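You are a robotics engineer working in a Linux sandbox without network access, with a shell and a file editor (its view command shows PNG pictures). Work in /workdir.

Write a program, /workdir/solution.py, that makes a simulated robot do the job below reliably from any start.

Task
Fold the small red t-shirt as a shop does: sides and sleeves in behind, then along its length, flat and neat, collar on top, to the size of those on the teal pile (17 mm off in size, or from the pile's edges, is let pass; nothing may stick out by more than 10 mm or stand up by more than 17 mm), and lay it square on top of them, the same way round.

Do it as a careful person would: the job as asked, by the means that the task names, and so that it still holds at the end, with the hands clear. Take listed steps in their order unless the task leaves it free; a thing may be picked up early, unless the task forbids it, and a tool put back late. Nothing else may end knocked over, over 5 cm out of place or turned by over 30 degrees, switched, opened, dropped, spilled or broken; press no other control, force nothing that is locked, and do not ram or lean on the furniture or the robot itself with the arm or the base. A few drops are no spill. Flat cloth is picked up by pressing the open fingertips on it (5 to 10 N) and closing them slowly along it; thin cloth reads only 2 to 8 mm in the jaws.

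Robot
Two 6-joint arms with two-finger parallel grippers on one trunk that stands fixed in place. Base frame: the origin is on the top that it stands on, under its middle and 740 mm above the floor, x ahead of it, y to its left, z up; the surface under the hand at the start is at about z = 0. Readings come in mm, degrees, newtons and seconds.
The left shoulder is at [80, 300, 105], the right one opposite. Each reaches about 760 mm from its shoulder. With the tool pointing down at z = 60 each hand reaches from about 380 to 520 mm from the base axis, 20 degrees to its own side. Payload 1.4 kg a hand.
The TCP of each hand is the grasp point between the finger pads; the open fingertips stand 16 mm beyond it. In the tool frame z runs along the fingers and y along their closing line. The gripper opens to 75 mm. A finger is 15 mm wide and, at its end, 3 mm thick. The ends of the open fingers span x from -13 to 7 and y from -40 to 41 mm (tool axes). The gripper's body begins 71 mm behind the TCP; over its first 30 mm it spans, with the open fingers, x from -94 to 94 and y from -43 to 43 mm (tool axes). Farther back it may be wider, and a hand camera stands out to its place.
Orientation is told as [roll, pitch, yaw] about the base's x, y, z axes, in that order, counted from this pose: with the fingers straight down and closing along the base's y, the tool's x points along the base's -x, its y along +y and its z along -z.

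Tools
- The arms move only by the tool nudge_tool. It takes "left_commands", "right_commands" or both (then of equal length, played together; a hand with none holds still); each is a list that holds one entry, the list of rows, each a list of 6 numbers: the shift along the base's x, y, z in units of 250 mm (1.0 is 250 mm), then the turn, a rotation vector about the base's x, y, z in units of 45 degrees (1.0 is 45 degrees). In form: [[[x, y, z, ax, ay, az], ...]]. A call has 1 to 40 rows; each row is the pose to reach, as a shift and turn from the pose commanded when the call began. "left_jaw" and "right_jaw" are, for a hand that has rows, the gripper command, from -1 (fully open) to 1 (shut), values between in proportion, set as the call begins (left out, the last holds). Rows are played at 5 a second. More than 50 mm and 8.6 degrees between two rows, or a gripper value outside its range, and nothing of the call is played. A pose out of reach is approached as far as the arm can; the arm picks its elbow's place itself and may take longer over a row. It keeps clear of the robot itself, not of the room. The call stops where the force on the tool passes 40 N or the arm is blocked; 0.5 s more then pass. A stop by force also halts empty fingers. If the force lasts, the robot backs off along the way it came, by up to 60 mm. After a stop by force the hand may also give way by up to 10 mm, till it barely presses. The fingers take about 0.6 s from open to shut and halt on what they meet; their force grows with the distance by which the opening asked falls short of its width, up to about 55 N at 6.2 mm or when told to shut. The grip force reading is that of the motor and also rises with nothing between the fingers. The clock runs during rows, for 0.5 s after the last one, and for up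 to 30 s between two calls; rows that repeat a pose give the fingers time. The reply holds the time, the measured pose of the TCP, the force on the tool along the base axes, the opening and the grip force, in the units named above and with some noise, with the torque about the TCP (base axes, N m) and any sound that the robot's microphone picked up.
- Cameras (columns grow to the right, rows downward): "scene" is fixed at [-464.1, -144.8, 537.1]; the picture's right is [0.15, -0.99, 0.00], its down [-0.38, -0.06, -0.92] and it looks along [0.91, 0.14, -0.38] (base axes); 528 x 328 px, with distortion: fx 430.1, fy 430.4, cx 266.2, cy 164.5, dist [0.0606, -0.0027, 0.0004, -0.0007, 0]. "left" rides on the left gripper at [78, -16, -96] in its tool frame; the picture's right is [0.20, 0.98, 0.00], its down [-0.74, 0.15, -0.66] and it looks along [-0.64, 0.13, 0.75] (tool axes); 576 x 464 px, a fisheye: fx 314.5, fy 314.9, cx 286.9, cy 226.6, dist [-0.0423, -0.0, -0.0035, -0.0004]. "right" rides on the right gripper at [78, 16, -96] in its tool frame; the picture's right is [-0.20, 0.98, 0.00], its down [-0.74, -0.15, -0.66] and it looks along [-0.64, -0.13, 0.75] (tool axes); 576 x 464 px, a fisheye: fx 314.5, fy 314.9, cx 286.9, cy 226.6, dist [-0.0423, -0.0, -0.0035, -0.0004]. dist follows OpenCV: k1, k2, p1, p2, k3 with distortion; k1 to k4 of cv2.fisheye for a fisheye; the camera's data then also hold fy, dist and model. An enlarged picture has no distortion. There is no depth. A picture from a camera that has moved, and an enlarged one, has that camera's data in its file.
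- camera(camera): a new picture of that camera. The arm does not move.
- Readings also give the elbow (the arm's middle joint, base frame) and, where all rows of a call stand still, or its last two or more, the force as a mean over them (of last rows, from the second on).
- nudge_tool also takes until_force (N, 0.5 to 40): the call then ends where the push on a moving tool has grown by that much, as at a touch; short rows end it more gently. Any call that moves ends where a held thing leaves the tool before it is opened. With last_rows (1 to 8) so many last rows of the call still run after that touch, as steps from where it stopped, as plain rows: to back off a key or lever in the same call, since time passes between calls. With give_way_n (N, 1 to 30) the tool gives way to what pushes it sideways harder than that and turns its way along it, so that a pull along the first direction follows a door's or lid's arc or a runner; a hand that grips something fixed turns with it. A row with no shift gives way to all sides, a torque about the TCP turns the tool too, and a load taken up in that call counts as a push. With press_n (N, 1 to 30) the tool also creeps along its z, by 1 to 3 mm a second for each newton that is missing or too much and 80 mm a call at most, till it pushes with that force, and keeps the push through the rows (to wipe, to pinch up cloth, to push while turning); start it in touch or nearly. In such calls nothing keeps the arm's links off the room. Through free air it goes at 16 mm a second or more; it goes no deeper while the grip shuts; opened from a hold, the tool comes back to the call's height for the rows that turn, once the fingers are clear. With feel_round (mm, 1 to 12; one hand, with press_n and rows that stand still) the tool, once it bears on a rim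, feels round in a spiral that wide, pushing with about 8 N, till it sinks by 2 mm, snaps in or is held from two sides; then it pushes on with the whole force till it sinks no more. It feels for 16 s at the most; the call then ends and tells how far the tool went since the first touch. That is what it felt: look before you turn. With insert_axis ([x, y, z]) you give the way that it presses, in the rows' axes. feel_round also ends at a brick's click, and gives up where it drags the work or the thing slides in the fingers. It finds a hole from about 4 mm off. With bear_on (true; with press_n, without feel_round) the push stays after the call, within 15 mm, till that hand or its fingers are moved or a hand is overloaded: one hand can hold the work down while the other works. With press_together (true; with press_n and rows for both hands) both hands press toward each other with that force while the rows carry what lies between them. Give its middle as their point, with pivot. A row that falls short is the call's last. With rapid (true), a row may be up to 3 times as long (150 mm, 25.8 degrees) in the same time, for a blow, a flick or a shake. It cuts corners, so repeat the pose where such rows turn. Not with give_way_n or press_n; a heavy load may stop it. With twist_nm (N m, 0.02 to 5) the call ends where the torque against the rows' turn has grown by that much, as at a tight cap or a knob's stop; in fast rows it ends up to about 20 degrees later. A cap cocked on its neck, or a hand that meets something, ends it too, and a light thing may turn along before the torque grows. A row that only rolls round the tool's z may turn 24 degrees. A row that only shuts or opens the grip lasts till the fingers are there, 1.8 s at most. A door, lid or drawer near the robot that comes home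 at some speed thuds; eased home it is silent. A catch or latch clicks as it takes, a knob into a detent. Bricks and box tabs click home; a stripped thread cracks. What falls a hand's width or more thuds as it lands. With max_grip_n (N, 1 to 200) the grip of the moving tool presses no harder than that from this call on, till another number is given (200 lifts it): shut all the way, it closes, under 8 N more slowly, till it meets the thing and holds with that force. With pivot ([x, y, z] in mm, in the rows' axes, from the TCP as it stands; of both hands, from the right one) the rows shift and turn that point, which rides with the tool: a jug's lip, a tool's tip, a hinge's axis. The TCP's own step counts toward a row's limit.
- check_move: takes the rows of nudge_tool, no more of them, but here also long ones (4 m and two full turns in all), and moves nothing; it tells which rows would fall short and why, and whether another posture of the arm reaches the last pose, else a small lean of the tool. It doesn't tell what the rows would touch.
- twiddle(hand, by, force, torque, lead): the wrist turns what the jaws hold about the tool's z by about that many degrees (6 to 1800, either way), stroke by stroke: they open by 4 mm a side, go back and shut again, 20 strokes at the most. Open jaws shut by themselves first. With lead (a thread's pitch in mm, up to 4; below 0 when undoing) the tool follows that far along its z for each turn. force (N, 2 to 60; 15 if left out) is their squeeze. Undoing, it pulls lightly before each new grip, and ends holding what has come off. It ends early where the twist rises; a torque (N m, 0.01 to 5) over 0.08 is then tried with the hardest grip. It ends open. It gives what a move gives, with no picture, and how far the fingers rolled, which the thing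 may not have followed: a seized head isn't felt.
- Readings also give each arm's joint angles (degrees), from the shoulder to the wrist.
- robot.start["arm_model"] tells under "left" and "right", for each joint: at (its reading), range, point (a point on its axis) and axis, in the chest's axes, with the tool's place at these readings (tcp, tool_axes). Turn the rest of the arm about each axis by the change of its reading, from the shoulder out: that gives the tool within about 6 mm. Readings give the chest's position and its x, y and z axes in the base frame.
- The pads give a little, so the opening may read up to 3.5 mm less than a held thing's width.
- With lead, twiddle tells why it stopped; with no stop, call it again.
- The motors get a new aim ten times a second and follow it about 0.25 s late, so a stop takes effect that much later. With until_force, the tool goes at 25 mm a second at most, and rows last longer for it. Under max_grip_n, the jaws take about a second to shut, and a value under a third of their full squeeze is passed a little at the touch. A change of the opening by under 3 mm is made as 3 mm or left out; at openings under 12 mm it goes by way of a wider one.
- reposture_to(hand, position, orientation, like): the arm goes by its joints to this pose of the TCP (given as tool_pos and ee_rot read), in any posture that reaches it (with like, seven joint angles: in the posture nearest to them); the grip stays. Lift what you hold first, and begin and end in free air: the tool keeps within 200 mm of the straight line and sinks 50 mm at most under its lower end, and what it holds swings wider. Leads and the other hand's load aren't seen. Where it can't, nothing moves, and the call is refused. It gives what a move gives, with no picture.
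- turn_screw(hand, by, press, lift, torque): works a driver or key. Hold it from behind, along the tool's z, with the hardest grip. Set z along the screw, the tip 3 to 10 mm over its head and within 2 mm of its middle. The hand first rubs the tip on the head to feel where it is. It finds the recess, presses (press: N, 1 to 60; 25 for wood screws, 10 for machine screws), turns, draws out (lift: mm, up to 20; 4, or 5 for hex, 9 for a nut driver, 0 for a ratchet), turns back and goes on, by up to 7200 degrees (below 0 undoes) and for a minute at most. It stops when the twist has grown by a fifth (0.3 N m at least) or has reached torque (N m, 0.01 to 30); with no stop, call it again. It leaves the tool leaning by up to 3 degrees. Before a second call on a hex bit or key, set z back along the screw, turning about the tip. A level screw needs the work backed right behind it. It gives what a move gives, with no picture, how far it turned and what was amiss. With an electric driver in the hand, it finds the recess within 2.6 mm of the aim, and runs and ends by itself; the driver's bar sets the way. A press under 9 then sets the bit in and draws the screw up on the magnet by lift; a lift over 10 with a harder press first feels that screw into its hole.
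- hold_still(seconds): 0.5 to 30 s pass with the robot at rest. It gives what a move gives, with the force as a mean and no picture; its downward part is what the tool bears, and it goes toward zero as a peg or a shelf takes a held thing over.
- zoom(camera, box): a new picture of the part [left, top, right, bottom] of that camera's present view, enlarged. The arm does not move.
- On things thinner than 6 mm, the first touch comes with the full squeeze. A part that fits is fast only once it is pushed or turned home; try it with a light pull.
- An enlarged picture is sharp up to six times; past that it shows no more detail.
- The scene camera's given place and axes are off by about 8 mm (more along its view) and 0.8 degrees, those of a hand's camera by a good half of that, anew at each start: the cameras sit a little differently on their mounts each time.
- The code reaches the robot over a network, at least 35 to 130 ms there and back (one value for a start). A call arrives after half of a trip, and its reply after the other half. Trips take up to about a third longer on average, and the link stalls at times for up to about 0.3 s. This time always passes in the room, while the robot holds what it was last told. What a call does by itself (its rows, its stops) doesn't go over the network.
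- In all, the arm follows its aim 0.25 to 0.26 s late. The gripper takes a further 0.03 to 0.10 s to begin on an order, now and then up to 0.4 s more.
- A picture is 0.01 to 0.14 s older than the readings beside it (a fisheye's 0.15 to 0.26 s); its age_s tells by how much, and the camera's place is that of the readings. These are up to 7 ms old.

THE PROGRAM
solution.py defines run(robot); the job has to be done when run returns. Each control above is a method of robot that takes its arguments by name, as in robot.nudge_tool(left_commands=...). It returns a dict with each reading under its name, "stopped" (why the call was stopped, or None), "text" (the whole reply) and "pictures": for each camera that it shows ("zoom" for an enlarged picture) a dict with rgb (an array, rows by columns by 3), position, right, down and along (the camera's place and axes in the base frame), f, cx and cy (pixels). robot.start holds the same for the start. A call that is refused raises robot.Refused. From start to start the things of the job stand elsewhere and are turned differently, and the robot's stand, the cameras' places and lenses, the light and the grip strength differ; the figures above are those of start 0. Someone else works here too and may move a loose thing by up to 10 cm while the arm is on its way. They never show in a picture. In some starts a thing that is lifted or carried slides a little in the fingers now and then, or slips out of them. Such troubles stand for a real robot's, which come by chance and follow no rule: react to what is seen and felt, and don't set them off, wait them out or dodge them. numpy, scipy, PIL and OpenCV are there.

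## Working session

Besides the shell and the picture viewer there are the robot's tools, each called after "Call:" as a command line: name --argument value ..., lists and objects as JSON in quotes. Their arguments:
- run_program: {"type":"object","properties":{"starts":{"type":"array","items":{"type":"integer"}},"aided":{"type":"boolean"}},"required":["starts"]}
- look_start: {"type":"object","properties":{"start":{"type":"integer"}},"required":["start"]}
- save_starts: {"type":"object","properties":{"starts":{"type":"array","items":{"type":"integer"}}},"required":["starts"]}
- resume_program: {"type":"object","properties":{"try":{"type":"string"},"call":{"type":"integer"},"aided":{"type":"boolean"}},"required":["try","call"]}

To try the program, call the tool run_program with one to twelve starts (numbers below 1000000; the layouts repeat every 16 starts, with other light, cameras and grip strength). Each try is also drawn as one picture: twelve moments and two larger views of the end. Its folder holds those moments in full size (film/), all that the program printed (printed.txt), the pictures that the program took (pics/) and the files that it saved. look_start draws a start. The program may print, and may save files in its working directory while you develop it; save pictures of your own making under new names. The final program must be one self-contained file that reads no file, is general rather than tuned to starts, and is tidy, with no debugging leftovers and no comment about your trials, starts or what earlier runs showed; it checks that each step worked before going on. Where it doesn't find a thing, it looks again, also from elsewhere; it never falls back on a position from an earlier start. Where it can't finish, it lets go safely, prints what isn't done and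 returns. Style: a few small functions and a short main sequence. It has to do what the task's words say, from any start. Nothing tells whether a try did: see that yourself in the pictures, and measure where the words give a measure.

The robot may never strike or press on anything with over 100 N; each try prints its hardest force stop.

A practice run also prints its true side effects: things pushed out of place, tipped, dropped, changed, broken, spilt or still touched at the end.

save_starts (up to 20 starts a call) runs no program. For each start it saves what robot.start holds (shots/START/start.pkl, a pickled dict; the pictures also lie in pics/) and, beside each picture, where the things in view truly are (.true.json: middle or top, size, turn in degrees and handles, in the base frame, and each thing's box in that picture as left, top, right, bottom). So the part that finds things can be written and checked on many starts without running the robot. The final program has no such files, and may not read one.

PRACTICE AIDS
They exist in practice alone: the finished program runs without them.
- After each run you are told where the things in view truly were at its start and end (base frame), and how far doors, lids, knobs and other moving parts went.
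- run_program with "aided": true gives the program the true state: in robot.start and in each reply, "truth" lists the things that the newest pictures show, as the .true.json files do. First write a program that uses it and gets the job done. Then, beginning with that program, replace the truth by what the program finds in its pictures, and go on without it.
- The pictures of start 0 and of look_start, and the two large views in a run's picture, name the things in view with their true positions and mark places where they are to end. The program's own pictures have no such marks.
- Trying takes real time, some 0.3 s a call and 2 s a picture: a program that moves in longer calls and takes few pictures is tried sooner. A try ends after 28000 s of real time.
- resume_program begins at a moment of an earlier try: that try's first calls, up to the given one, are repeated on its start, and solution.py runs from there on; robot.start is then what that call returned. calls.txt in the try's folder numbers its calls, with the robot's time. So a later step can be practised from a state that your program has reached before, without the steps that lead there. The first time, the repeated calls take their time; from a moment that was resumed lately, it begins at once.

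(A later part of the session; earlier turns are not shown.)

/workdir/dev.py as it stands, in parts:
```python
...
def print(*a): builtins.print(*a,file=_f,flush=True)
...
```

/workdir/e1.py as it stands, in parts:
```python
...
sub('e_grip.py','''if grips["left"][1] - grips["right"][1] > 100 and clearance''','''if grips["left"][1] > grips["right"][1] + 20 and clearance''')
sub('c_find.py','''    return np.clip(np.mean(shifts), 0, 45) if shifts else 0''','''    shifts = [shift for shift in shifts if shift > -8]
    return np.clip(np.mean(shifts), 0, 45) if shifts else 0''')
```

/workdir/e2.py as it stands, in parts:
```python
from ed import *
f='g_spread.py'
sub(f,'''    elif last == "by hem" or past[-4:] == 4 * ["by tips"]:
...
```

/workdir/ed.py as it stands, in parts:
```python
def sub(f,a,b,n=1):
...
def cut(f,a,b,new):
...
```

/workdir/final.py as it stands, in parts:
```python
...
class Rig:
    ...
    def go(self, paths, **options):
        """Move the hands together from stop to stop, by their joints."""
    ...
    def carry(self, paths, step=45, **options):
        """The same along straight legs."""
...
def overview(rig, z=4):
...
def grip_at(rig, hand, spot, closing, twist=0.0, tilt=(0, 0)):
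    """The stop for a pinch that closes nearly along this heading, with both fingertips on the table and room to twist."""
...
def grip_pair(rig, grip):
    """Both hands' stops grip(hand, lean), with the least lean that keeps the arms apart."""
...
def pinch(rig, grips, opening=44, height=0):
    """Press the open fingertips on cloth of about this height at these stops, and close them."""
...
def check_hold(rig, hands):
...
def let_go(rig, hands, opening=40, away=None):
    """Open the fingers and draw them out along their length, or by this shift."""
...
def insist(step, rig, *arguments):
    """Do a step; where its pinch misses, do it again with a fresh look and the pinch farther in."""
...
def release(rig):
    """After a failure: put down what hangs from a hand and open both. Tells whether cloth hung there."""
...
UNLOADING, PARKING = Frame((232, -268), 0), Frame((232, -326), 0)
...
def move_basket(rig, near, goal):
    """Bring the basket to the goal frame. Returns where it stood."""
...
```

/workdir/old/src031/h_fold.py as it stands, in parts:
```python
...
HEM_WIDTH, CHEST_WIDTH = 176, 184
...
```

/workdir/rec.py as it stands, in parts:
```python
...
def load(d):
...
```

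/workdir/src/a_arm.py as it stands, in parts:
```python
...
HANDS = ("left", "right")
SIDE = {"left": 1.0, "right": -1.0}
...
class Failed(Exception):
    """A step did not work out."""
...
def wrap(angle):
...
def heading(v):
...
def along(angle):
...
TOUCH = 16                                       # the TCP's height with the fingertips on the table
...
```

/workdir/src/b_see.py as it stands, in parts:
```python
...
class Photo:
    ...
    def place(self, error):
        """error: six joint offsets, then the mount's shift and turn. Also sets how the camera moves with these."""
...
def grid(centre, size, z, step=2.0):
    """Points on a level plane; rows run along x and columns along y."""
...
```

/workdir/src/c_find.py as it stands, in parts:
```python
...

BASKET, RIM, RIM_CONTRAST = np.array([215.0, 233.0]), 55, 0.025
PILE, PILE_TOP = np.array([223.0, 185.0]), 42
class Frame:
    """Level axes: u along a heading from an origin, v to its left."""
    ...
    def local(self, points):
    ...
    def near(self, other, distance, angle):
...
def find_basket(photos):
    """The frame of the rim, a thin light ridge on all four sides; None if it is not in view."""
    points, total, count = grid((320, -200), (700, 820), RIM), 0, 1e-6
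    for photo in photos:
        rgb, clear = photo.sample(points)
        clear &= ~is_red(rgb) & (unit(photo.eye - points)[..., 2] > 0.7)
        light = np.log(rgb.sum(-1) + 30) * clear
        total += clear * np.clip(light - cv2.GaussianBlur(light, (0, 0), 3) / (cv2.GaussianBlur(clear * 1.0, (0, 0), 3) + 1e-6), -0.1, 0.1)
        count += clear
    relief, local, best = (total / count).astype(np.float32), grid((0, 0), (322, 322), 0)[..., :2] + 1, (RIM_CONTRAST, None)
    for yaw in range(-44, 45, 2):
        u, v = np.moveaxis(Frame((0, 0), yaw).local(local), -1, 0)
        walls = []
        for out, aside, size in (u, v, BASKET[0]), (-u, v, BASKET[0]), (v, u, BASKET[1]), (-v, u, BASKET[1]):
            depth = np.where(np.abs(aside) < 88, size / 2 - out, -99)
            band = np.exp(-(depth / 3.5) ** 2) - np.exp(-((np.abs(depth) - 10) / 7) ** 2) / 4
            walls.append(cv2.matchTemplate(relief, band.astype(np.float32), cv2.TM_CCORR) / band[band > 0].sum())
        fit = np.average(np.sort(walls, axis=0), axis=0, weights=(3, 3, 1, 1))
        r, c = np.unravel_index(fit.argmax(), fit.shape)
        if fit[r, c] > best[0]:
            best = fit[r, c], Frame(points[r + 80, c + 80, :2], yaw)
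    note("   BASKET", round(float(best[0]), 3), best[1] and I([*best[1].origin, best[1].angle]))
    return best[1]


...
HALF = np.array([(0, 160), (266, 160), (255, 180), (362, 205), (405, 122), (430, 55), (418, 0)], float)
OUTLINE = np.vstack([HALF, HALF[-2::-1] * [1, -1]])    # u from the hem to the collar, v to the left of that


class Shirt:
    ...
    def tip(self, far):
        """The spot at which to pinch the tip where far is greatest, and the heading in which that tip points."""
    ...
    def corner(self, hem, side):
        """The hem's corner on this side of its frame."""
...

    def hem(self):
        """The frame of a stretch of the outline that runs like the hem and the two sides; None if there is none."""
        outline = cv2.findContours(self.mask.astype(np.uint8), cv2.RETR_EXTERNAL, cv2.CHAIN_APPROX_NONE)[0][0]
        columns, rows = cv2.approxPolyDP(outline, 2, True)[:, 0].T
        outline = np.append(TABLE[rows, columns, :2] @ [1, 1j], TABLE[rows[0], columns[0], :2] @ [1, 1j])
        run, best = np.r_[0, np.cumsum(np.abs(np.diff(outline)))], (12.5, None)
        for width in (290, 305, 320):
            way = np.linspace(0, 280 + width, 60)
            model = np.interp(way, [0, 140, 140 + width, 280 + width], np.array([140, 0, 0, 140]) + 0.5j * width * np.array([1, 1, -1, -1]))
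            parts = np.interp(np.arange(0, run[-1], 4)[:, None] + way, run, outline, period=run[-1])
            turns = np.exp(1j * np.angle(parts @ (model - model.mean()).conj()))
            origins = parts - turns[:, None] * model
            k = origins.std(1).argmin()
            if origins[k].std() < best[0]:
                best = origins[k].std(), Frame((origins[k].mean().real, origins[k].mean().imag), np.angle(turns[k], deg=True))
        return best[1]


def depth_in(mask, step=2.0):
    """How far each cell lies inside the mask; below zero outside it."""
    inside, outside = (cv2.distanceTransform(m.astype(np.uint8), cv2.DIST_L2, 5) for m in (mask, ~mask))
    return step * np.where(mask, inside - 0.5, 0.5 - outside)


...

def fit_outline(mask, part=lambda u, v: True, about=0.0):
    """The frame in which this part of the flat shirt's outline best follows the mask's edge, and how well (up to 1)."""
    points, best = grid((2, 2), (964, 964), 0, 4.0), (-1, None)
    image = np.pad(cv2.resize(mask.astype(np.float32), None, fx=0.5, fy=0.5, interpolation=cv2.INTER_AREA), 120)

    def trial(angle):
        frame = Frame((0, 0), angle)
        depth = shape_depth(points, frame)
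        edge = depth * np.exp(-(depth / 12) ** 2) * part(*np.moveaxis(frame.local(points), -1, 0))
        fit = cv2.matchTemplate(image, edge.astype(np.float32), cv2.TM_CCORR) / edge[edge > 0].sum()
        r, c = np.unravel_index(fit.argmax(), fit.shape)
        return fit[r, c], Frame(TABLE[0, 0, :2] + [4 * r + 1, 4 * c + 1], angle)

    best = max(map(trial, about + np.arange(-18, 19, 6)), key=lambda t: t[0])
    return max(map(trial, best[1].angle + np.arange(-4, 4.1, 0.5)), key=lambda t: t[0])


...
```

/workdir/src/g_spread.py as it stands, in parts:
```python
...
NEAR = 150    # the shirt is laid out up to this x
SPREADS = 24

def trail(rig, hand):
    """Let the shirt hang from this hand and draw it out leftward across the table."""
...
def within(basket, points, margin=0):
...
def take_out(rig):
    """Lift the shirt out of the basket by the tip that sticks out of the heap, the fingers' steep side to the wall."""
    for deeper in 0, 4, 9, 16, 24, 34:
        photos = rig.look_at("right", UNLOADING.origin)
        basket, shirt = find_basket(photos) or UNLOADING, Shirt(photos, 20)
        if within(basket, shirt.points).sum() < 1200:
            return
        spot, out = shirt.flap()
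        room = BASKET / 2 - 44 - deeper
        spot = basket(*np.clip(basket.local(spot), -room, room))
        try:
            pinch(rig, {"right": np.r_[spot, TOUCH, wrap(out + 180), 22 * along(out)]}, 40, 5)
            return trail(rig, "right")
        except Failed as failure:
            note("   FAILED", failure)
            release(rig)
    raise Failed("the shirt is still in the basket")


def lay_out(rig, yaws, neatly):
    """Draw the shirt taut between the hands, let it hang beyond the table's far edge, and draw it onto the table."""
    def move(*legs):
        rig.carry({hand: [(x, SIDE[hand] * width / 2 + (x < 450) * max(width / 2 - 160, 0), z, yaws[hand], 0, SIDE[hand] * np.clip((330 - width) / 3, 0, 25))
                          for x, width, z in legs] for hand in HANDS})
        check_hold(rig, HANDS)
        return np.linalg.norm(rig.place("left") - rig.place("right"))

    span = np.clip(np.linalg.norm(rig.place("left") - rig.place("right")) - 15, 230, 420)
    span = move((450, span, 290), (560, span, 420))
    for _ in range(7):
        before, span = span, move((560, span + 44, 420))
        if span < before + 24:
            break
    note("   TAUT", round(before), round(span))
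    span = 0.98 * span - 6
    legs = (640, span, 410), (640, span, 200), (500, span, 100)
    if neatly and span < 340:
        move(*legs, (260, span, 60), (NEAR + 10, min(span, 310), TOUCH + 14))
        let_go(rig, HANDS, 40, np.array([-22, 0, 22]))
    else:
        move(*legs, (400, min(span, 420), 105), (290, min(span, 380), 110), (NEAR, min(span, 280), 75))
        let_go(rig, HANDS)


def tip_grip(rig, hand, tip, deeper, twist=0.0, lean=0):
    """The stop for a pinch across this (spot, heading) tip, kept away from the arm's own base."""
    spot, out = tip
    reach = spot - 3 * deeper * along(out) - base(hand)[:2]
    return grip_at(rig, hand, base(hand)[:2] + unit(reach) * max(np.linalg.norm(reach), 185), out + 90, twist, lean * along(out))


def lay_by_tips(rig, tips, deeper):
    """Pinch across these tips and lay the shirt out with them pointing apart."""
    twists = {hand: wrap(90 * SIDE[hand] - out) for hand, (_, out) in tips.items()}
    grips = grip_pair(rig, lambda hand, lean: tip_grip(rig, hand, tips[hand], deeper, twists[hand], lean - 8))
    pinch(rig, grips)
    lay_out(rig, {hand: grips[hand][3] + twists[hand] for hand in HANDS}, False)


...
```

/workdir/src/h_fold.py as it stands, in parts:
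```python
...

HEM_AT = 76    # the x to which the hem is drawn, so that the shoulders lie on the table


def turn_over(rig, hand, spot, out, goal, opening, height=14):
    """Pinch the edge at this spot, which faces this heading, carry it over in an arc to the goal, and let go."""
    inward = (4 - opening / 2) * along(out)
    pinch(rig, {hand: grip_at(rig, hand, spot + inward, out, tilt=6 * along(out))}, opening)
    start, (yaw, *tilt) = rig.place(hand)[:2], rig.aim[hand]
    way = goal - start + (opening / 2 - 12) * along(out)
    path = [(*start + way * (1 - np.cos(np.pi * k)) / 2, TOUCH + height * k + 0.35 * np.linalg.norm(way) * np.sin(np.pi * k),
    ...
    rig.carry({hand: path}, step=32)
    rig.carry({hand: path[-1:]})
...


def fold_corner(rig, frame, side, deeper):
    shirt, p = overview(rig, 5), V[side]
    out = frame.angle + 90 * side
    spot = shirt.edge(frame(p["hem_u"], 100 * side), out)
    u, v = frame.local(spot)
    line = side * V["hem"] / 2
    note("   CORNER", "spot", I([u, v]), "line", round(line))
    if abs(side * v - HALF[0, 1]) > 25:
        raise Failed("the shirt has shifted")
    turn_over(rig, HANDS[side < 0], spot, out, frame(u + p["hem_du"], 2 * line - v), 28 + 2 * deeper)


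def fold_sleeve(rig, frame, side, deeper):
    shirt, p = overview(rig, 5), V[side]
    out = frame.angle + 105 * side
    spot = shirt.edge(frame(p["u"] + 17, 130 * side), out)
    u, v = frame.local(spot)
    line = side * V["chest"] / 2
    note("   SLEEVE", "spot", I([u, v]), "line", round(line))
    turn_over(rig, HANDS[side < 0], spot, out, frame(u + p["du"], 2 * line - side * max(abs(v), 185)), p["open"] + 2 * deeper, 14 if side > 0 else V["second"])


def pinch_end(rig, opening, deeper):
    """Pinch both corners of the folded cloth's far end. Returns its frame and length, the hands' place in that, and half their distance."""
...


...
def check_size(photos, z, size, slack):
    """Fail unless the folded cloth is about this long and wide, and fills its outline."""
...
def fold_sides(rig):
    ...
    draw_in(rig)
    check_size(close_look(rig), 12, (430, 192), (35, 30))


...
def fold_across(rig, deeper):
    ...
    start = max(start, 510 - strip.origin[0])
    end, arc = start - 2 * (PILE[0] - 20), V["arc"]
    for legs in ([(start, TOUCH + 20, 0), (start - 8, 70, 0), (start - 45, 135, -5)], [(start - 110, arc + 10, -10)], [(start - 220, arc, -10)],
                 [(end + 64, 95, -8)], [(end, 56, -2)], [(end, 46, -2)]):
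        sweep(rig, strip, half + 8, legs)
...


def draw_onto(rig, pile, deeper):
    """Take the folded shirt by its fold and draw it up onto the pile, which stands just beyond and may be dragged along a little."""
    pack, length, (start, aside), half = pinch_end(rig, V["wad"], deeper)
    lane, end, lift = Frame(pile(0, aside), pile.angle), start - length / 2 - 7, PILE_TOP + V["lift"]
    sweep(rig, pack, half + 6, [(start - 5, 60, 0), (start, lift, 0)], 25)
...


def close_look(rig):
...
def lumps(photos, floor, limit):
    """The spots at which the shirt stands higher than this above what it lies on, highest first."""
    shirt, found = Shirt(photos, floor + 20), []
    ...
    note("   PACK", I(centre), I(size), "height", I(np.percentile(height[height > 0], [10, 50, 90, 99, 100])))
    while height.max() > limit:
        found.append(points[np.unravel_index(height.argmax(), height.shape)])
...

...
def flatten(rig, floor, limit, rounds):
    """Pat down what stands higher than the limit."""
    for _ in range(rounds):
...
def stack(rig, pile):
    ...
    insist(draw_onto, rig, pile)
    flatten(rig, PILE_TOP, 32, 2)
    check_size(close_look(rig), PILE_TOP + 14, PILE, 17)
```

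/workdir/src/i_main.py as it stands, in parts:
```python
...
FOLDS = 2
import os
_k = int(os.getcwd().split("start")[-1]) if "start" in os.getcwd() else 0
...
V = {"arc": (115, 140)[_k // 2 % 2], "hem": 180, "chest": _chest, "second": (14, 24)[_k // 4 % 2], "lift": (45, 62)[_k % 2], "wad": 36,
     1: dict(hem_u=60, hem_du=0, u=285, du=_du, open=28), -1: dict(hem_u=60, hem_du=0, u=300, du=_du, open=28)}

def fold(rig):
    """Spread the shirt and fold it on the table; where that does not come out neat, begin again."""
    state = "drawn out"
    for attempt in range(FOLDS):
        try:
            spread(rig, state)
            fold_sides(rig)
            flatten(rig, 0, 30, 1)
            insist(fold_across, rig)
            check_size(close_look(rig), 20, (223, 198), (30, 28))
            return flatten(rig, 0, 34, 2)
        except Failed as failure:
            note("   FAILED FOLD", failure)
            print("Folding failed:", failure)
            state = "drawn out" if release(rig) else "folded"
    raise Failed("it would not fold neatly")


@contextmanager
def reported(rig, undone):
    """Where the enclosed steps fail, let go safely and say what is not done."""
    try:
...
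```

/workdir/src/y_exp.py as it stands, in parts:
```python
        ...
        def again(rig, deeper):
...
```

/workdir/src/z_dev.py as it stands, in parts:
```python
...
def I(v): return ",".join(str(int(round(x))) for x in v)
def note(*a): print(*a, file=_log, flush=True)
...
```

View /workdir/v/a.png

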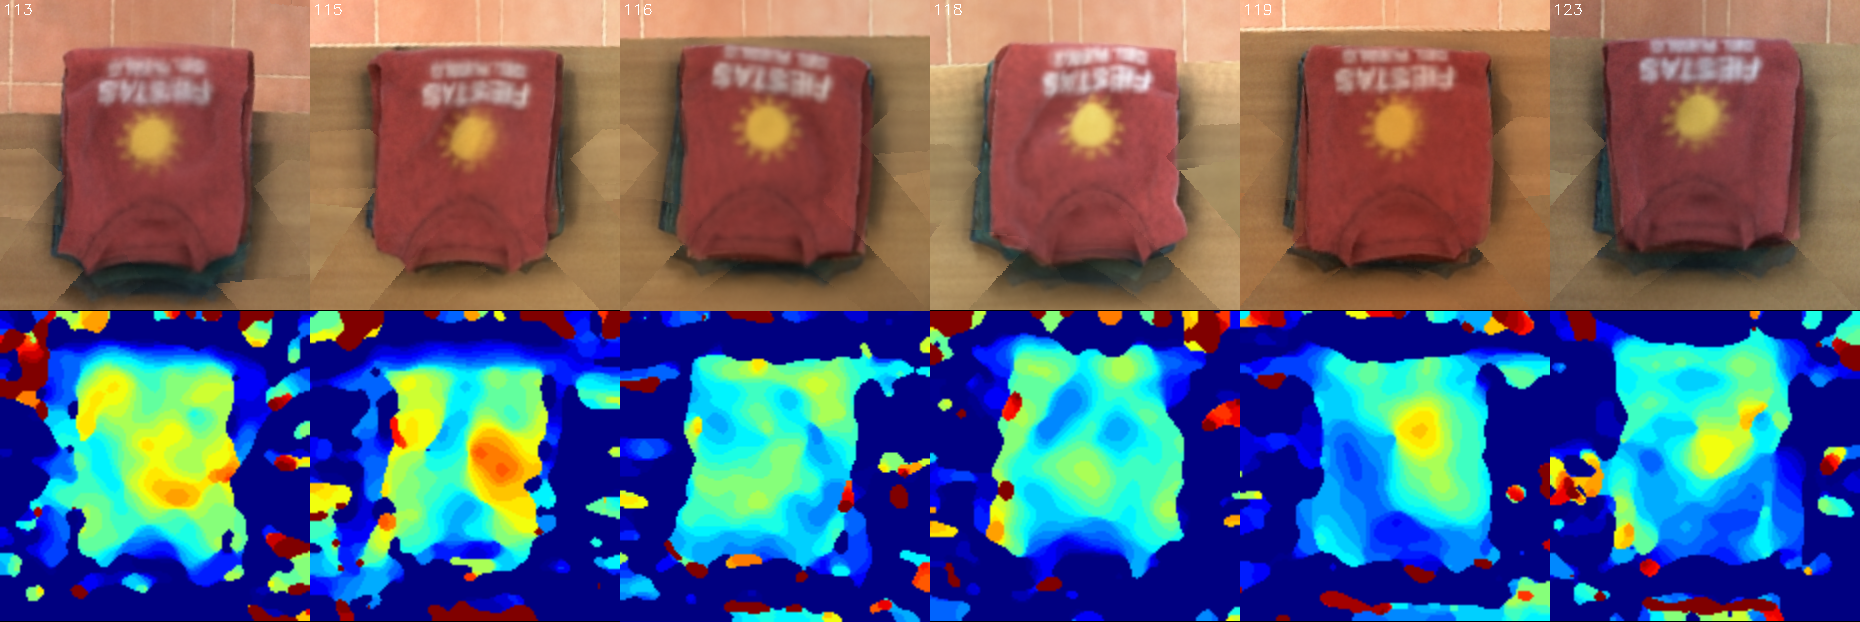

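```bash
cd /workdir && python3 - <<'EOF'
from rec import *
for s in (116,118,119,123,113):
    R=load(f'runs/037_start{s}'); last=None; out=[]
    for r in R:
        t=next((x for x in r.get('truth') or [] if 'red' in x['name']),None)
        if t and 'pic' in r and ('fold_' in r['where'] or 'flatten' in r['where'] or 'stack' in r['where'] or 'return' in r['where']):
            if t['top_z']!=last: out.append(r['where'].split('/')[-1][:5]+':'+str(int(t['top_z'])))
            last=t['top_z']; T=t
    print(s,*out); print('   ',{k:v for k,v in T.items() if k not in('name','box')})
print([x for x in R[-1]['truth'] if 'teal' in x['name']][:1])
EOF
```

```text
116 overv:22 overv:29 overv:40 overv:39 close:45 close:42 draw_:109 draw_:96 draw_:91 close:77 look_:76
    {'centre': [224.0, 527.0, 54.0], 'corners': [[110.0, 452.0, 49.0], [295.0, 427.0, 48.0], [333.0, 600.0, 53.0], [125.0, 617.0, 44.0]], 'top_z': 76.0, 'own_corners': [[133.0, 522.0, 55.0], [153.0, 581.0, 56.0], [187.0, 502.0, 56.0], [211.0, 561.0, 50.0]], 'lies_open': 0.25, 'neck': [121.0, 553.0, 48.0]}
118 overv:24 overv:30 overv:34 overv:35 overv:38 close:57 close:40 overv:34 draw_:118 draw_:117 draw_:95 draw_:96 close:76 look_:75 look_:78 look_:77
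    {'centre': [389.0, 625.0, 54.0], 'corners': [[270.0, 677.0, 58.0], [325.0, 504.0, 55.0], [505.0, 566.0, 63.0], [452.0, 732.0, 62.0]], 'top_z': 77.0, 'own_corners': [[308.0, 585.0, 46.0], [313.0, 619.0, 52.0], [369.0, 612.0, 51.0], [347.0, 655.0, 53.0]], 'lies_open': 0.27, 'neck': [287.0, 586.0, 43.0]}
119 overv:27 overv:35 overv:47 overv:34 close:44 close:38 overv:37 draw_:102 draw_:94 draw_:86 close:80 look_:79
    {'centre': [236.0, 490.0, 54.0], 'corners': [[119.0, 426.0, 44.0], [328.0, 402.0, 55.0], [337.0, 568.0, 62.0], [139.0, 591.0, 43.0]], 'top_z': 79.0, 'own_corners': [[137.0, 487.0, 51.0], [140.0, 508.0, 48.0], [185.0, 474.0, 58.0], [257.0, 474.0, 50.0]], 'lies_open': 0.26, 'neck': [128.0, 488.0, 52.0]}
123 overv:24 overv:31 overv:41 overv:34 close:41 close:39 draw_:102 draw_:93 draw_:92 close:76
    {'centre': [294.0, 567.0, 54.0], 'corners': [[159.0, 604.0, 54.0], [222.0, 447.0, 46.0], [408.0, 523.0, 62.0], [350.0, 687.0, 52.0]], 'top_z': 76.0, 'own_corners': [[205.0, 517.0, 50.0], [195.0, 548.0, 53.0], [280.0, 532.0, 57.0], [270.0, 560.0, 56.0]], 'lies_open': 0.27, 'neck': [192.0, 539.0, 53.0]}
113 overv:26 overv:27 overv:44 overv:45 overv:40 close:52 close:37 overv:34 draw_:98 draw_:99 draw_:93 draw_:88 draw_:89 close:77 look_:76 look_:77 look_:76
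    {'centre': [301.0, 367.0, 55.0], 'corners': [[182.0, 309.0, 55.0], [374.0, 260.0, 54.0], [411.0, 440.0, 49.0], [213.0, 478.0, 60.0]], 'top_z': 76.0, 'own_corners': [[214.0, 361.0, 51.0], [223.0, 403.0, 50.0], [244.0, 369.0, 66.0], [322.0, 378.0, 46.0]], 'lies_open': 0.26, 'neck': [194.0, 397.0, 43.0]}
[{'name': 'folded teal t-shirt', 'centre': [280.0, 370.0, 31.0], 'size': [189.0, 229.0, 21.0], 'yaw': 79.0, 'tilt': 0, 'foot_top_z': [21.0, 42.0]}]
```

View /workdir/v/b.png

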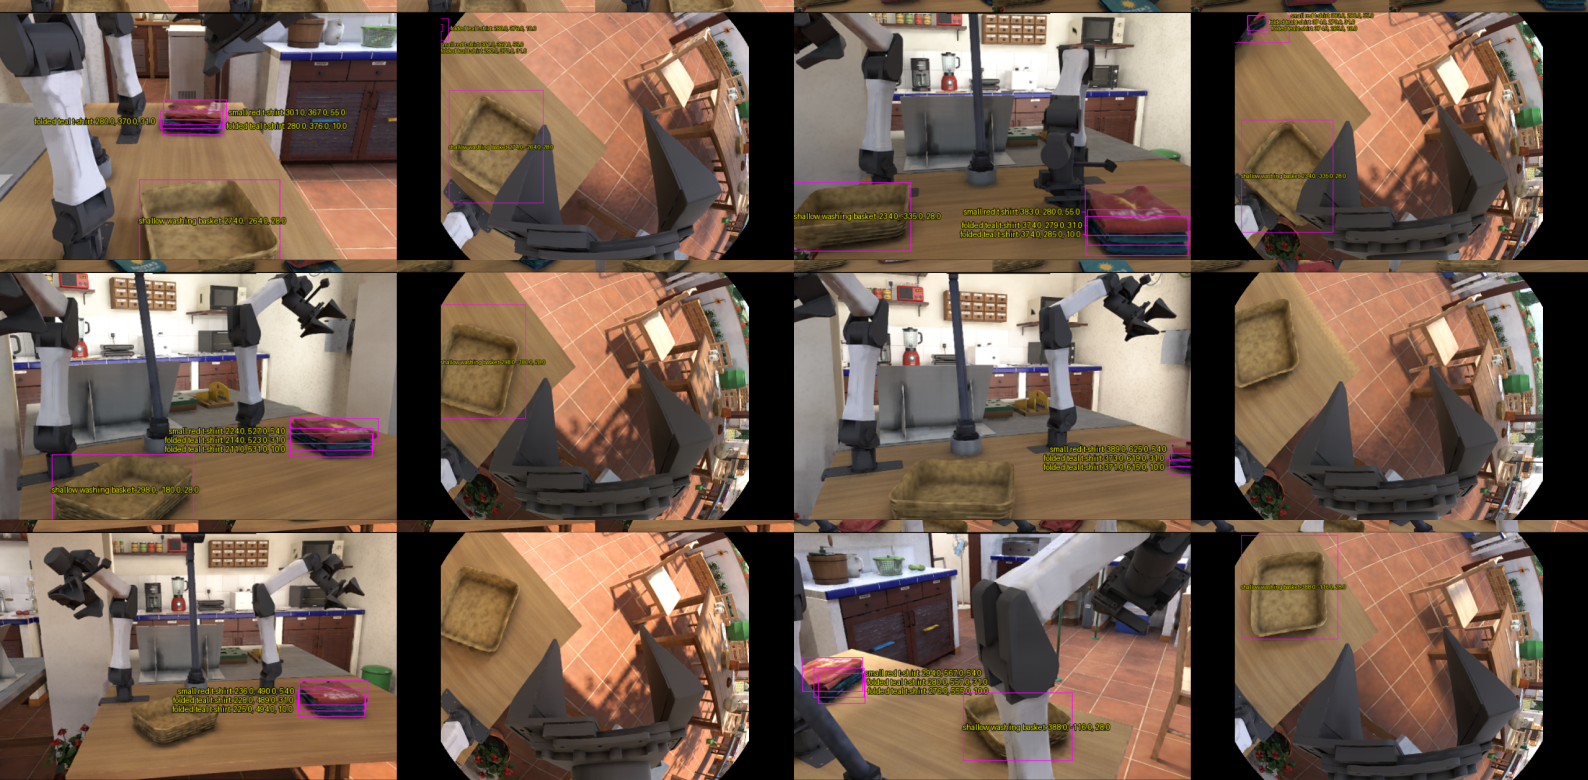

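```bash
cd /workdir && mv src/y_exp.py old/y_exp_hem.py && cp -r src old/src038 && cat > e3.py <<'EOF'
from ed import *
f='g_spread.py'
sub(f,'SPREADS = 24','SPREADS = 20')
cut(f,'def lay_out','def tip_grip','''def apart(rig):
    return np.linalg.norm(rig.place("left") - rig.place("right"))


def lay_out(rig, yaws, neatly):
    """Draw the shirt taut between the hands, let it hang beyond the table's far edge, and draw it onto the table."""
    def move(*legs):
        rig.carry({hand: [(x, SIDE[hand] * width / 2 + (x < 450) * max(width / 2 - 160, 0), z,
                           yaws[hand], 0, SIDE[hand] * np.clip((330 - width) / 3, 0, 25)) for x, width, z in legs] for hand in HANDS})
        check_hold(rig, HANDS)
        return apart(rig)

    pinched = apart(rig)
    span = np.clip(pinched - 15, 230, 420)
    span = move((450, span, 290), (560, span, 420))
    for _ in range(7):
        before, span = span, move((560, span + 44, 420))
        if span < before + 24:
            break
    note("   TAUT", round(pinched), round(before), round(span))
    span = 0.98 * span - 6
    legs = (640, span, 410), (640, span, 200), (500, span, 100)
    if neatly and span < 340:
        move(*legs, (260, span, 60), (NEAR + 10, min(span, 310), TOUCH + 14))
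        slacken(rig, max(pinched, span - 24))
        let_go(rig, HANDS, 40, np.array([-22, 0, 22]))
    else:
        move(*legs, (400, min(span, 420), 105), (290, min(span, 380), 110), (NEAR, min(span, 280), 75))
        let_go(rig, HANDS)


def slacken(rig, span):
    """Bring the hands this near together, so that the cloth does not spring back when it is let go."""
    for _ in range(3):
        if apart(rig) > span + 3:
            rig.carry({hand: [(NEAR + 10, SIDE[hand] * (span / 2 - 3), TOUCH + 14, *rig.aim[hand])] for hand in HANDS})


''')
sub(f,'max(np.linalg.norm(reach), 185)','max(np.linalg.norm(reach), 160)')
cut(f,'def lay_by_tips',None,'''def lay_by_tips(rig, shirt, bearings, deeper):
    """Pinch across the outermost tips toward these bearings, left and right, and lay the shirt out with them pointing apart."""
    tips = {hand: shirt.tip(shirt.points @ along(bearing)) for hand, bearing in zip(HANDS, bearings)}
    twists = {hand: wrap(90 * SIDE[hand] - out) for hand, (_, out) in tips.items()}
    grips = grip_pair(rig, lambda hand, lean: tip_grip(rig, hand, tips[hand], deeper, twists[hand], lean - 8))
    pinch(rig, grips)
    lay_out(rig, {hand: grips[hand][3] + twists[hand] for hand in HANDS}, False)
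    return "by tips"


def lay_by_hem(rig, shirt, hem, deeper):
    """Pinch the corners of the hem, which is the shirt's far end, and lay the shirt out from them."""
    twist = wrap(180 - hem.angle)

    def grip(hand, lean):
        side = -SIDE[hand]
        edge = shirt.edge(shirt.corner(hem, side) + hem.axes @ [40, -24 * side], hem.angle + 180)
        return grip_at(rig, hand, edge + hem.axes @ [10 + deeper, 0], hem.angle, twist, hem.axes @ [-6, lean * side])

    grips = grip_pair(rig, grip)
    pinch(rig, grips, 28 + 2 * deeper)
    lay_out(rig, {hand: grips[hand][3] + twist for hand in HANDS}, True)
    return "by hem"


def draw_out(rig, shirt, hand, bearing, deeper):
    """Lift the shirt by its outermost tip toward this bearing, so that it untwists, and draw it out leftward."""
    pinch(rig, {hand: tip_grip(rig, hand, shirt.tip(shirt.points @ along(bearing)), deeper)})
    trail(rig, hand)
    return "drawn out"


def better_hold(rig, past, deeper):
    """One step toward a flat shirt, chosen by its look and the past steps. Returns the step's name.

    Hung by one sleeve, its lowest point is the opposite corner of the hem. Hung by those two, it is the other sleeve.
    Laid out by the sleeves, it shows its hem, and laid out by that, it lies flat.
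    """
    shirt, last = overview(rig), past[-1]
    if within(PARKING, shirt.points).mean() > 0.4:
        take_out(rig)
        return "drawn out"
    shirt.points = shirt.points[~within(PARKING, shirt.points, 30)]
    (fit, frame), hem = fit_outline(shirt.mask), shirt.hem()
    note("   FIT", last, round(fit, 2), hem and I([*hem.origin, hem.angle]), shirt.shows_print, len(shirt.points) * 4, "body", round(fit_outline(shirt.mask, BODY)[0], 2) if fit > 0.43 else 0)
    if last == "folded":
        return draw_out(rig, shirt, "left", 50, deeper)
    if last == "stuck":
        return draw_out(rig, shirt, *[("right", -100), ("left", 115), ("left", 10)][past.count("stuck") % 3], deeper)
    if last == "drawn out":
        longest = max(range(45, 136, 5), key=lambda angle: np.ptp(shirt.points @ along(angle)))
        return lay_by_tips(rig, shirt, (longest, longest + 180), deeper)
    if last == "by hem" or (fit > 0.45 and not hem):
        if shirt.shows_print:
            return draw_out(rig, shirt, "right", -50, deeper)
        wanted = max(0.85 - 0.012 * past.count("by hem"), 0.79)
        if frame.near(Frame((NEAR - 8, 0), 0), 35, 8) and fit > 0.55 and fit_outline(shirt.mask, BODY)[0] > wanted:
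            return "flat"
        return lay_by_tips(rig, shirt, (55, -55), deeper)
    if hem:
        return lay_by_hem(rig, shirt, hem, deeper)
    if past[-4:] == 4 * ["by tips"]:
        return draw_out(rig, shirt, "left", 10, deeper)
    return lay_by_tips(rig, shirt, (15, -115) if past[-3:] == 3 * ["by tips"] else (115, -8), deeper)


def spread(rig, past):
    """Lay the shirt out again and again by better corners till it lies flat, face down, with its hem toward the robot."""
    while past[-1] != "flat":
        if len(past) > SPREADS:
            raise Failed("the shirt would not lie flat")
        try:
            move_basket(rig, PARKING.origin, PARKING)
            past.append(insist(better_hold, rig, past))
        except Failed as failure:
            print("Spreading goes on after a mishap:", failure)
            note("   FAILED", failure)
            past.append("drawn out" if release(rig) else "stuck")
''')
sub(f,'''        except Failed as failure:
            note("   FAILED", failure)
            release(rig)
    raise Failed("the shirt is still in the basket")''','''        except Failed as failure:
            print("Taking the shirt out once more:", failure)
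            note("   FAILED", failure)
            release(rig)
    raise Failed("the shirt is still in the basket")''')
f='c_find.py'
cut(f,'    def hem(self):','def depth_in','''    def hem(self):
        """The frame of the far end, with u toward the robot, if that is straight and square like the hem; else None."""
        left, right = (self.points[(self.points @ along(bearing)).argmax()] for bearing in (45, -45))
        frame, half = Frame((left + right) / 2, heading(left - right) + 90), np.linalg.norm(left - right) / 2
        u, v = frame.local(self.points).T
        beside = np.count_nonzero((u < 130) & (np.abs(v) > half))
        square = 105 < half < 172 and u.min() > -25 and beside < 540
        return frame if square and abs(frame.angle) > 145 and frame.origin[0] > 340 else None


''')
sub(f,'def fit_outline(mask, part=lambda u, v: True, about=0.0):\n    """The frame in which this part of the flat shirt\'s outline best follows the mask\'s edge, and how well (up to 1)."""\n    points, best = grid((2, 2), (964, 964), 0, 4.0), (-1, None)',
 'def fit_outline(mask, up_to=np.inf):\n    """How well (up to 1) the flat shirt\'s outline, up to this u, can follow the mask\'s edge, and the frame in which it does."""\n    points = grid((2, 2), (964, 964), 0, 4.0)')
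sub(f,'part(*np.moveaxis(frame.local(points), -1, 0))','(frame.local(points)[..., 0] < up_to)')
sub(f,'about + np.arange(-18, 19, 6)','range(-18, 19, 6)')
sub(f,"# u from the hem to the collar, v to the left of that\n","# u from the hem to the collar, v to the left of that\nBODY = 240    # the u at which the sleeves begin\n")
sub(f,'np.array([215.0, 233.0]), 55, 0.025','np.array([215.0, 233.0]), 55, 0.08')
sub(f,'(RIM_CONTRAST, None)','(RIM_CONTRAST / len(photos), None)')
f='h_fold.py'
sub(f,'lie on the table\n','lie on the table\nHEM_WIDTH, CHEST_WIDTH = 180, 168    # between the lines along which the sides are folded\nSTRIP = 435, 186\n')
cut(f,'def fold_corner','def pinch_end','''def fold_corner(rig, frame, side, deeper):
    """Fold this side in near the hem."""
    out = frame.angle + 90 * side
    spot = overview(rig, 5).edge(frame(60, 100 * side), out)
    u, v = frame.local(spot)
    note("   CORNER", "spot", I([u, v]))
    if abs(side * v - HALF[0, 1]) > 25:
        raise Failed("the shirt has shifted")
    turn_over(rig, HANDS[side < 0], spot, out, frame(u, side * HEM_WIDTH - v), 28 + 2 * deeper, 14)


def fold_sleeve(rig, frame, side, deeper):
    """Fold this side in by its sleeve. The right one comes to lie on the left one, a little nearer to the collar."""
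    out, (level, height) = frame.angle + 105 * side, (302, 14) if side > 0 else (317, 20)
    spot = overview(rig, 5).edge(frame(level, 130 * side), out)
    u, v = frame.local(spot)
    note("   SLEEVE", "spot", I([u, v]))
    turn_over(rig, HANDS[side < 0], spot, out, frame(u + 19, side * (CHEST_WIDTH - max(abs(v), 185))), 28 + 2 * deeper, height)


''')
sub(f,'goal, opening, height=14):','goal, opening, height):')
sub(f,'carry it over in an arc to the goal, and let go.','carry it over in an arc to this height above the goal, and let go.')
sub(f,'check_size(close_look(rig), 12, (430, 192), (35, 30))','check_size(close_look(rig), 12, STRIP, (35, 22))')
sub(f,'''    end, arc = start - 2 * (PILE[0] - 20), V["arc"]
    for legs in ([(start, TOUCH + 20, 0), (start - 8, 70, 0), (start - 45, 135, -5)], [(start - 110, arc + 10, -10)], [(start - 220, arc, -10)],
                 [(end + 64, 95, -8)], [(end, 56, -2)], [(end, 46, -2)]):''','''    end = start - 2 * (PILE[0] - 17)
    for legs in ([(start, TOUCH + 20, 0), (start - 8, 70, 0), (start - 45, 135, -5)], [(start - 110, 138, -10)],
                 [(start - 220, 128, -10)], [(end + 64, 95, -8)], [(end, 56, -2)], [(end, 46, -2)]):''')
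sub(f,'V["wad"]','36'); sub(f,'start - length / 2 - 7, PILE_TOP + V["lift"]','start - length / 2 - 6, PILE_TOP + 62')
sub(f,'stands higher than this above what it lies on, highest first.','stands up by more than the limit from the rest of it, highest first.')
sub(f,'    while height.max() > limit:','    limit += np.median(height[height > 0])\n    while height.max() > limit:')
sub(f,'"""Pat down what stands higher than the limit."""','"""Pat down what stands up by more than the limit."""')
sub(f,'flatten(rig, PILE_TOP, 32, 2)','flatten(rig, PILE_TOP, 8, 2)')
f='i_main.py'
cut(f,'import os','@contextmanager','''

def fold(rig):
    """Spread the shirt and fold it on the table; where that does not come out neat, begin again."""
    past = ["drawn out"]
    for _ in range(FOLDS):
        spread(rig, past)
        try:
            fold_sides(rig)
            flatten(rig, 0, 18, 1)
            insist(fold_across, rig)
            flatten(rig, 0, 10, 2)
            return check_size(close_look(rig), 20, (225, 192), (20, 17))
        except Failed as failure:
            print("Folding failed:", failure)
            note("   FAILED FOLD", failure)
            past.append("drawn out" if release(rig) else "folded")
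    raise Failed("it would not fold neatly")


''')
EOF
PYTHONPATH=. python3 e3.py; cat build.sh; cat src/a_arm.py src/b_see.py
```

```text
#!/bin/sh
cd /workdir; cat src/[a-y]_*.py > final.py; cat final.py src/z_dev.py > solution.py
"""Take the red t-shirt from the basket, spread it, fold it and lay it on the teal pile.

Lengths are in mm and angles in degrees. A pose is a (point, axes) pair in the base frame.
"""
from contextlib import contextmanager, suppress

import cv2
import numpy as np
from scipy.spatial.transform import Rotation

HANDS = ("left", "right")
SIDE = {"left": 1.0, "right": -1.0}
X, Y, Z = np.eye(3)


class Failed(Exception):
    """A step did not work out."""


class Missed(Failed):
    """The fingers closed on nothing."""


def wrap(angle):
    return (angle + 180) % 360 - 180


def turn(axis, angle):
    x, y, z = axis
    cross = np.array([[0, -z, y], [z, 0, -x], [-y, x, 0]])
    a = np.radians(angle)
    return np.eye(3) + np.sin(a) * cross + (1 - np.cos(a)) * cross @ cross


def unit(v):
    return v / np.linalg.norm(v, axis=-1, keepdims=True)


def heading(v):
    return np.degrees(np.arctan2(v[1], v[0]))


def along(angle):
    return turn(Z, angle)[:2, 0]


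def at(xy, z):
    return np.array([xy[0], xy[1], z], float)


# ---------------------------------------------------------------- the arms

DOWN = np.diag([-1.0, 1.0, -1.0])
FLANGE = turn(Y, 90)
TOOL = np.array([44, 0, 166.3])
LIMITS = np.array([[-148, 173], [-88, 118], [2, 175], [-88, 88], [2, 178], [-118, 118]])
GIVE = np.array([0, 0.04, 0.02, 0.2, 0.5, 0])    # degrees per N m of gravity load
PLAY = np.array([0, 0.37, 0, 0.08, 0.05, 0])     # backlash that this load takes up
TOUCH = 16                                       # the TCP's height with the fingertips on the table


def other(hand):
    return HANDS[hand == "left"]


def base(hand):
    return np.array([60, 300 * SIDE[hand], 105])


def chain(hand, q):
    """The joints' axes, a point on each, and the tool's pose at these joint angles."""
    s = SIDE[hand]
    links = [(-s * Z, q[0], [20, 0, 0]), (Y, q[1], [0, 0, 264]), (Y, q[2] - 90, [245, 0, 60]),
             (Y, q[3], [74, 0, 0]), (s * Z, q[4] - 90, [0, 0, 0]), (-s * X, q[5], FLANGE @ TOOL)]
    p, R, axes, points = base(hand), np.eye(3), [], []
    for axis, angle, link in links:
        axes.append(R @ axis)
        points.append(p)
        R = R @ turn(axis, angle)
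        p = p + R @ link
    return np.array(axes), np.array(points), p, R @ FLANGE


def inverse(hand, p, R):
    """Joint angles of a pose, limits aside; None where the arm is too short."""
    wrist = p - R @ TOOL - base(hand)
    M = turn(Z, -heading(wrist)) @ R @ FLANGE.T
    pitch, yaw = np.arctan2(-M[2, 0], M[0, 0]), np.arcsin(np.clip(M[1, 0], -1, 1))
    roll = np.arctan2(-M[1, 2], M[1, 1])
    out, up = np.hypot(*wrist[:2]) - 20 - 74 * np.cos(pitch), wrist[2] + 74 * np.sin(pitch)
    span, fore = np.hypot(out, up), np.hypot(245, 60)
    if not 60 < span < 264 + fore - 8:
        return None
    shoulder = np.arctan2(out, up) - np.arccos((264 ** 2 + span ** 2 - fore ** 2) / (528 * span))
    elbow = np.pi - np.arccos((264 ** 2 + fore ** 2 - span ** 2) / (528 * fore)) + np.arctan2(60, 245)
    s = SIDE[hand]
    q = np.degrees([0, shoulder, elbow, pitch - shoulder - elbow, s * yaw, -s * roll])
    return q + [-s * heading(wrist), 0, 0, 90, 90, 0]


def clearance(joints):
    """The room between the two arms, each taken as a row of balls from elbow to wrist."""
    radii, balls = np.array([85, 64, 70, 70]), []
    for hand in HANDS:
        _, points, _, R = chain(hand, joints[hand])
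        balls.append(np.vstack([points[2:5], points[4] + R @ [0, 0, 36]]))
    return (np.linalg.norm(balls[0][:, None] - balls[1], axis=2) - radii - radii[:, None]).min()


def sag(hand, q):
    """How far gravity bends each joint beyond its reading."""
    axes, points, _, R = chain(hand, q)
    centres = np.vstack([(points[1:4] + points[2:5]) / 2, points[4] + R @ [0, 0, 20], points[4] + R @ [30, 0, 80]])
    weights = np.outer([11.8, 9.8, 4.4, 3.9, 6.9], -Z / 1000)
    load = np.array([0] + [np.cross(centres[j:] - points[j + 1], weights[j:]).sum(0) @ axes[j + 1] for j in range(5)])
    return GIVE * load + PLAY * np.tanh(load / 0.05)


# ---------------------------------------------------------------- pictures

GRIPPER = np.array([(-97, -87), (-267, 73), (-227, 173), (-187, 240), (183, 240), (218, 153), (208, 78), (91, -55),
                    (63, -32), (43, 123), (-17, 123), (-37, 153), (-107, 148), (-82, 23), (-67, -72)]) / 314.5


class Photo:
    """A hand camera's picture; place() sets where the camera truly was."""

    def __init__(self, hand, q, picture):
        self.hand, self.q, self.sag, self.rgb = hand, q, sag(hand, q), picture["rgb"]
        self.focal = np.array([picture["f"], picture["fy"]])
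        self.centre = np.array([picture["cx"], picture["cy"]])
        self.lens = np.r_[picture["dist"][::-1], 1]
        p, R = chain(hand, q)[2:]
        self.mount = R.T @ (picture["position"] - p), R.T @ np.c_[picture["right"], picture["down"], picture["along"]]
        self.clear = np.zeros(self.rgb.shape[:2], np.uint8)
        cv2.circle(self.clear, self.centre.astype(int), int(0.98 * self.focal[0]), 1, -1)
        cv2.fillPoly(self.clear, [(GRIPPER * [SIDE[hand], 1] * self.focal + self.centre).astype(np.int32)], 0)

    def place(self, error):
        """error: six joint offsets, then the mount's shift and turn. Also sets how the camera moves with these."""
        axes, points, p, R = chain(self.hand, self.q + self.sag + error[:6])
        self.eye = p + R @ (self.mount[0] + error[6:9])
        self.axes = R @ self.mount[1] @ Rotation.from_rotvec(error[9:], degrees=True).as_matrix()
        self.slope = np.block([[np.radians(axes.T), 0 * R, np.radians(self.axes)],
                               [np.radians(np.cross(axes, self.eye - points).T), R, 0 * R]])
        return self

    def rays(self, pixels):
        xy = (pixels - self.centre) / self.focal
        angle = bent = np.linalg.norm(xy, axis=1) + 1e-9
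        for _ in range(6):
            angle = bent / np.polyval(self.lens, angle ** 2)
        return np.c_[xy * (np.sin(angle) / bent)[:, None], np.cos(angle)]

    def sample(self, points):
        """The colours at a grid of points, and which of them are in clear view."""
        local = (points - self.eye) @ self.axes
        off = np.hypot(local[..., 0], local[..., 1]) + 1e-9
        angle = np.minimum(np.arctan2(off, local[..., 2]), 1.3)
        scale = angle * np.polyval(self.lens, angle ** 2) / off
        pixels = (local[..., :2] * scale[..., None] * self.focal + self.centre).astype(np.float32)
        return (cv2.remap(self.rgb, pixels, None, cv2.INTER_LINEAR).astype(np.float32),
                cv2.remap(self.clear, pixels, None, cv2.INTER_NEAREST) > 0)


def grid(centre, size, z, step=2.0):
    """Points on a level plane; rows run along x and columns along y."""
    x, y = (np.arange(c - s / 2, c + s / 2, step) for c, s in zip(centre, size))
    return np.stack(np.meshgrid(x, y, [z], indexing="ij"), -1)[:, :, 0]


def tint(rgb):
    """Hue in degrees from red, and saturation."""
    r, g, b = np.moveaxis(cv2.GaussianBlur(rgb, (0, 0), 0.6), -1, 0)
    top = np.maximum(np.maximum(r, g), b)
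    return np.degrees(np.arctan2(1.732 * (g - b), 2 * r - g - b)), 1 - np.minimum(np.minimum(r, g), b) / (top + 1e-3)


def is_red(rgb):
    hue, saturation = tint(rgb)
    return (hue > -25) & (hue < np.where(rgb[..., 0] > 245, 20, 12)) & (saturation > 0.28)


def is_teal(rgb):
    hue, saturation = tint(rgb)
    return (np.abs(hue) > 120) & (saturation > 0.2) & (rgb[..., 1] > 0.8 * rgb[..., 2])


def vote(photos, points, test):
    """Where the pictures that see a point clearly agree that it passes the test, and where any of them sees it."""
    yes, seen = np.zeros(points.shape[:2]), np.zeros(points.shape[:2])
    for photo in photos:
        rgb, clear = photo.sample(points)
        weight = clear * (unit(photo.eye - points)[..., 2] ** 6)
        yes += weight * test(rgb)
        seen += weight
    return yes > 0.5 * seen, seen > 0.02


def patch(mask):
    """The largest patch of a mask with its holes filled."""
    mask = cv2.morphologyEx(mask.astype(np.uint8), cv2.MORPH_OPEN, np.ones((3, 3)))
    outlines = cv2.findContours(cv2.morphologyEx(mask, cv2.MORPH_CLOSE, np.ones((3, 3))), cv2.RETR_EXTERNAL, cv2.CHAIN_APPROX_NONE)[0]
    filled = np.zeros_like(mask)
    if outlines:
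        cv2.drawContours(filled, [max(outlines, key=cv2.contourArea)], -1, 1, -1)
    return filled > 0


# ---------------------------------------------------------------- calibration

ERROR_SPREAD = np.tile([1.2, 0.6, 0.8, 2.5, 1.7, 2.2, 3.5, 3.5, 3.5, 0.3, 0.3, 0.3], 2)


def match_features(photos):
    """Rows of (photo, other photo, ray, other ray) for points that both show."""
    sift, found, rows = cv2.SIFT_create(1000, contrastThreshold=0.012), [], []
    for photo in photos:
        points, marks = sift.detectAndCompute(cv2.cvtColor(photo.rgb, cv2.COLOR_RGB2GRAY), photo.clear)
        if len(points) > 20:
            found.append((photos.index(photo), photo.rays(cv2.KeyPoint_convert(points)), np.sqrt(marks / marks.sum(1, keepdims=True))))
    for n, (i, rays, marks) in enumerate(found):
        for j, other_rays, other_marks in found[:n]:
            likeness, each = marks @ other_marks.T, np.arange(len(rays))
            best = likeness.argmax(1)
            good, score = likeness.argmax(0)[best] == each, likeness[each, best]
            likeness[each, best] = 0
            skew = np.cross(rays @ photos[i].axes.T, other_rays[best] @ photos[j].axes.T) @ unit(photos[i].eye - photos[j].eye)
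            good &= (1 - score < 0.6 * (1 - likeness.max(1))) & (np.abs(skew) < 0.17)
            if good.sum() >= 8:
                rows += [np.r_[i, j, a, b] for a, b in zip(rays[good], other_rays[best[good]])]
    return rows


def match_grain(photos):
    """The same for patches of the table's grain that both arms see."""
    points, views, rows = grid((350, 50), (500, 700), 0), [], []
    for i, photo in enumerate(photos):
        rgb, clear = photo.sample(points)
        grain = cv2.GaussianBlur(np.log(rgb[..., 1] + rgb[..., 2] + 10), (0, 0), 1.5, sigmaY=0.6)
        grain -= cv2.GaussianBlur(grain, (0, 0), 4)
        clear &= (np.abs(grain) < 0.06) & (unit(photo.eye - points)[..., 2] > 0.7)
        views.append((i, photo, grain * clear, cv2.blur(clear.astype(np.float32), (40, 40)) > 0.98))
    for i, left, grain, clear in (v for v in views if v[1].hand == "left"):
        for j, right, other_grain, other_clear in (v for v in views if v[1].hand == "right"):
            for r, c in 34 + 20 * np.argwhere((clear & other_clear)[34:-34:20, 34:-34:20]):
                fit = cv2.matchTemplate(other_grain[r - 34:r + 34, c - 20:c + 20], grain[r - 20:r + 20, c - 20:c + 20], cv2.TM_CCOEFF_NORMED)[:, 0]
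                k = fit.argmax()
                if fit[k] > 0.6 and 0 < k < 28:
                    shift = 2 * (k - 14) + (fit[k - 1] - fit[k + 1]) / (fit[k - 1] - 2 * fit[k] + fit[k + 1])
                    rows.append(np.r_[i, j, unit(points[r, c] - left.eye) @ left.axes, unit(points[r, c] + shift * X - right.eye) @ right.axes])
    return rows


def fit_errors(photos, rows):
    """Joint offsets and camera mounts that make matched rays meet and keep the fingertips' height as it is read."""
    rows, errors = np.array(rows), np.zeros(24)
    i, j = rows[:, :2].T.astype(int)
    part = {"left": slice(0, 12), "right": slice(12, 24)}
    for tolerance in (20, 10, 5, 3, 2, 2, 2, 2, 1, 1):
        slopes = np.zeros((len(photos), 6, 24))
        for photo, slope in zip(photos, slopes):
            slope[:, part[photo.hand]] = photo.place(errors[part[photo.hand]]).slope
        eyes, axes = np.array([p.eye for p in photos]), np.array([p.axes for p in photos])
        a, b = np.einsum("nij,nj->ni", axes[i], rows[:, 2:5]), np.einsum("nij,nj->ni", axes[j], rows[:, 5:])
        apart = np.linalg.norm(eyes[i] - eyes[j], axis=1, keepdims=True)
        line, normal = (eyes[i] - eyes[j]) / apart, np.cross(a, b)
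        skew, by_a, by_b = (normal * line).sum(1), np.cross(b, line), np.cross(line, a)
        by_eye = (normal - skew[:, None] * line) / apart
        to_pixels = 314 / np.sqrt((by_a ** 2 + by_b ** 2).sum(1) + 1e-4)
        J = to_pixels[:, None] * (np.einsum("nk,nkp->np", np.c_[np.cross(a, by_a), by_eye], slopes[i])
                                  + np.einsum("nk,nkp->np", np.c_[np.cross(b, by_b), -by_eye], slopes[j]))
        miss = skew * to_pixels
        weight = 1 / (1 + (miss / tolerance) ** 2) / max(2, tolerance) ** 2
        H, g = J.T @ (J * weight[:, None]) + np.diag(ERROR_SPREAD ** -2), J.T @ (weight * miss) + errors / ERROR_SPREAD ** 2
        for hand in HANDS:
            for x, y, sunk in ((250, 170, 0), (420, 150, -2)):
                q = inverse(hand, np.array([x, y * SIDE[hand], 0]), DOWN)
                joint_axes, points, p, _ = chain(hand, q + sag(hand, q) + errors[part[hand]][:6])
                row = np.zeros(24)
                row[part[hand]][:6] = np.radians(np.cross(joint_axes, p - points)[:, 2])
                H, g = H + np.outer(row, row) / 2, g + row * (p[2] - sunk) / 2
        errors = errors - np.linalg.solve(H, g)
    for photo in photos:
        photo.place(errors[part[photo.hand]])
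    return {hand: errors[part[hand]] for hand in HANDS}, np.median(np.abs(miss))
```

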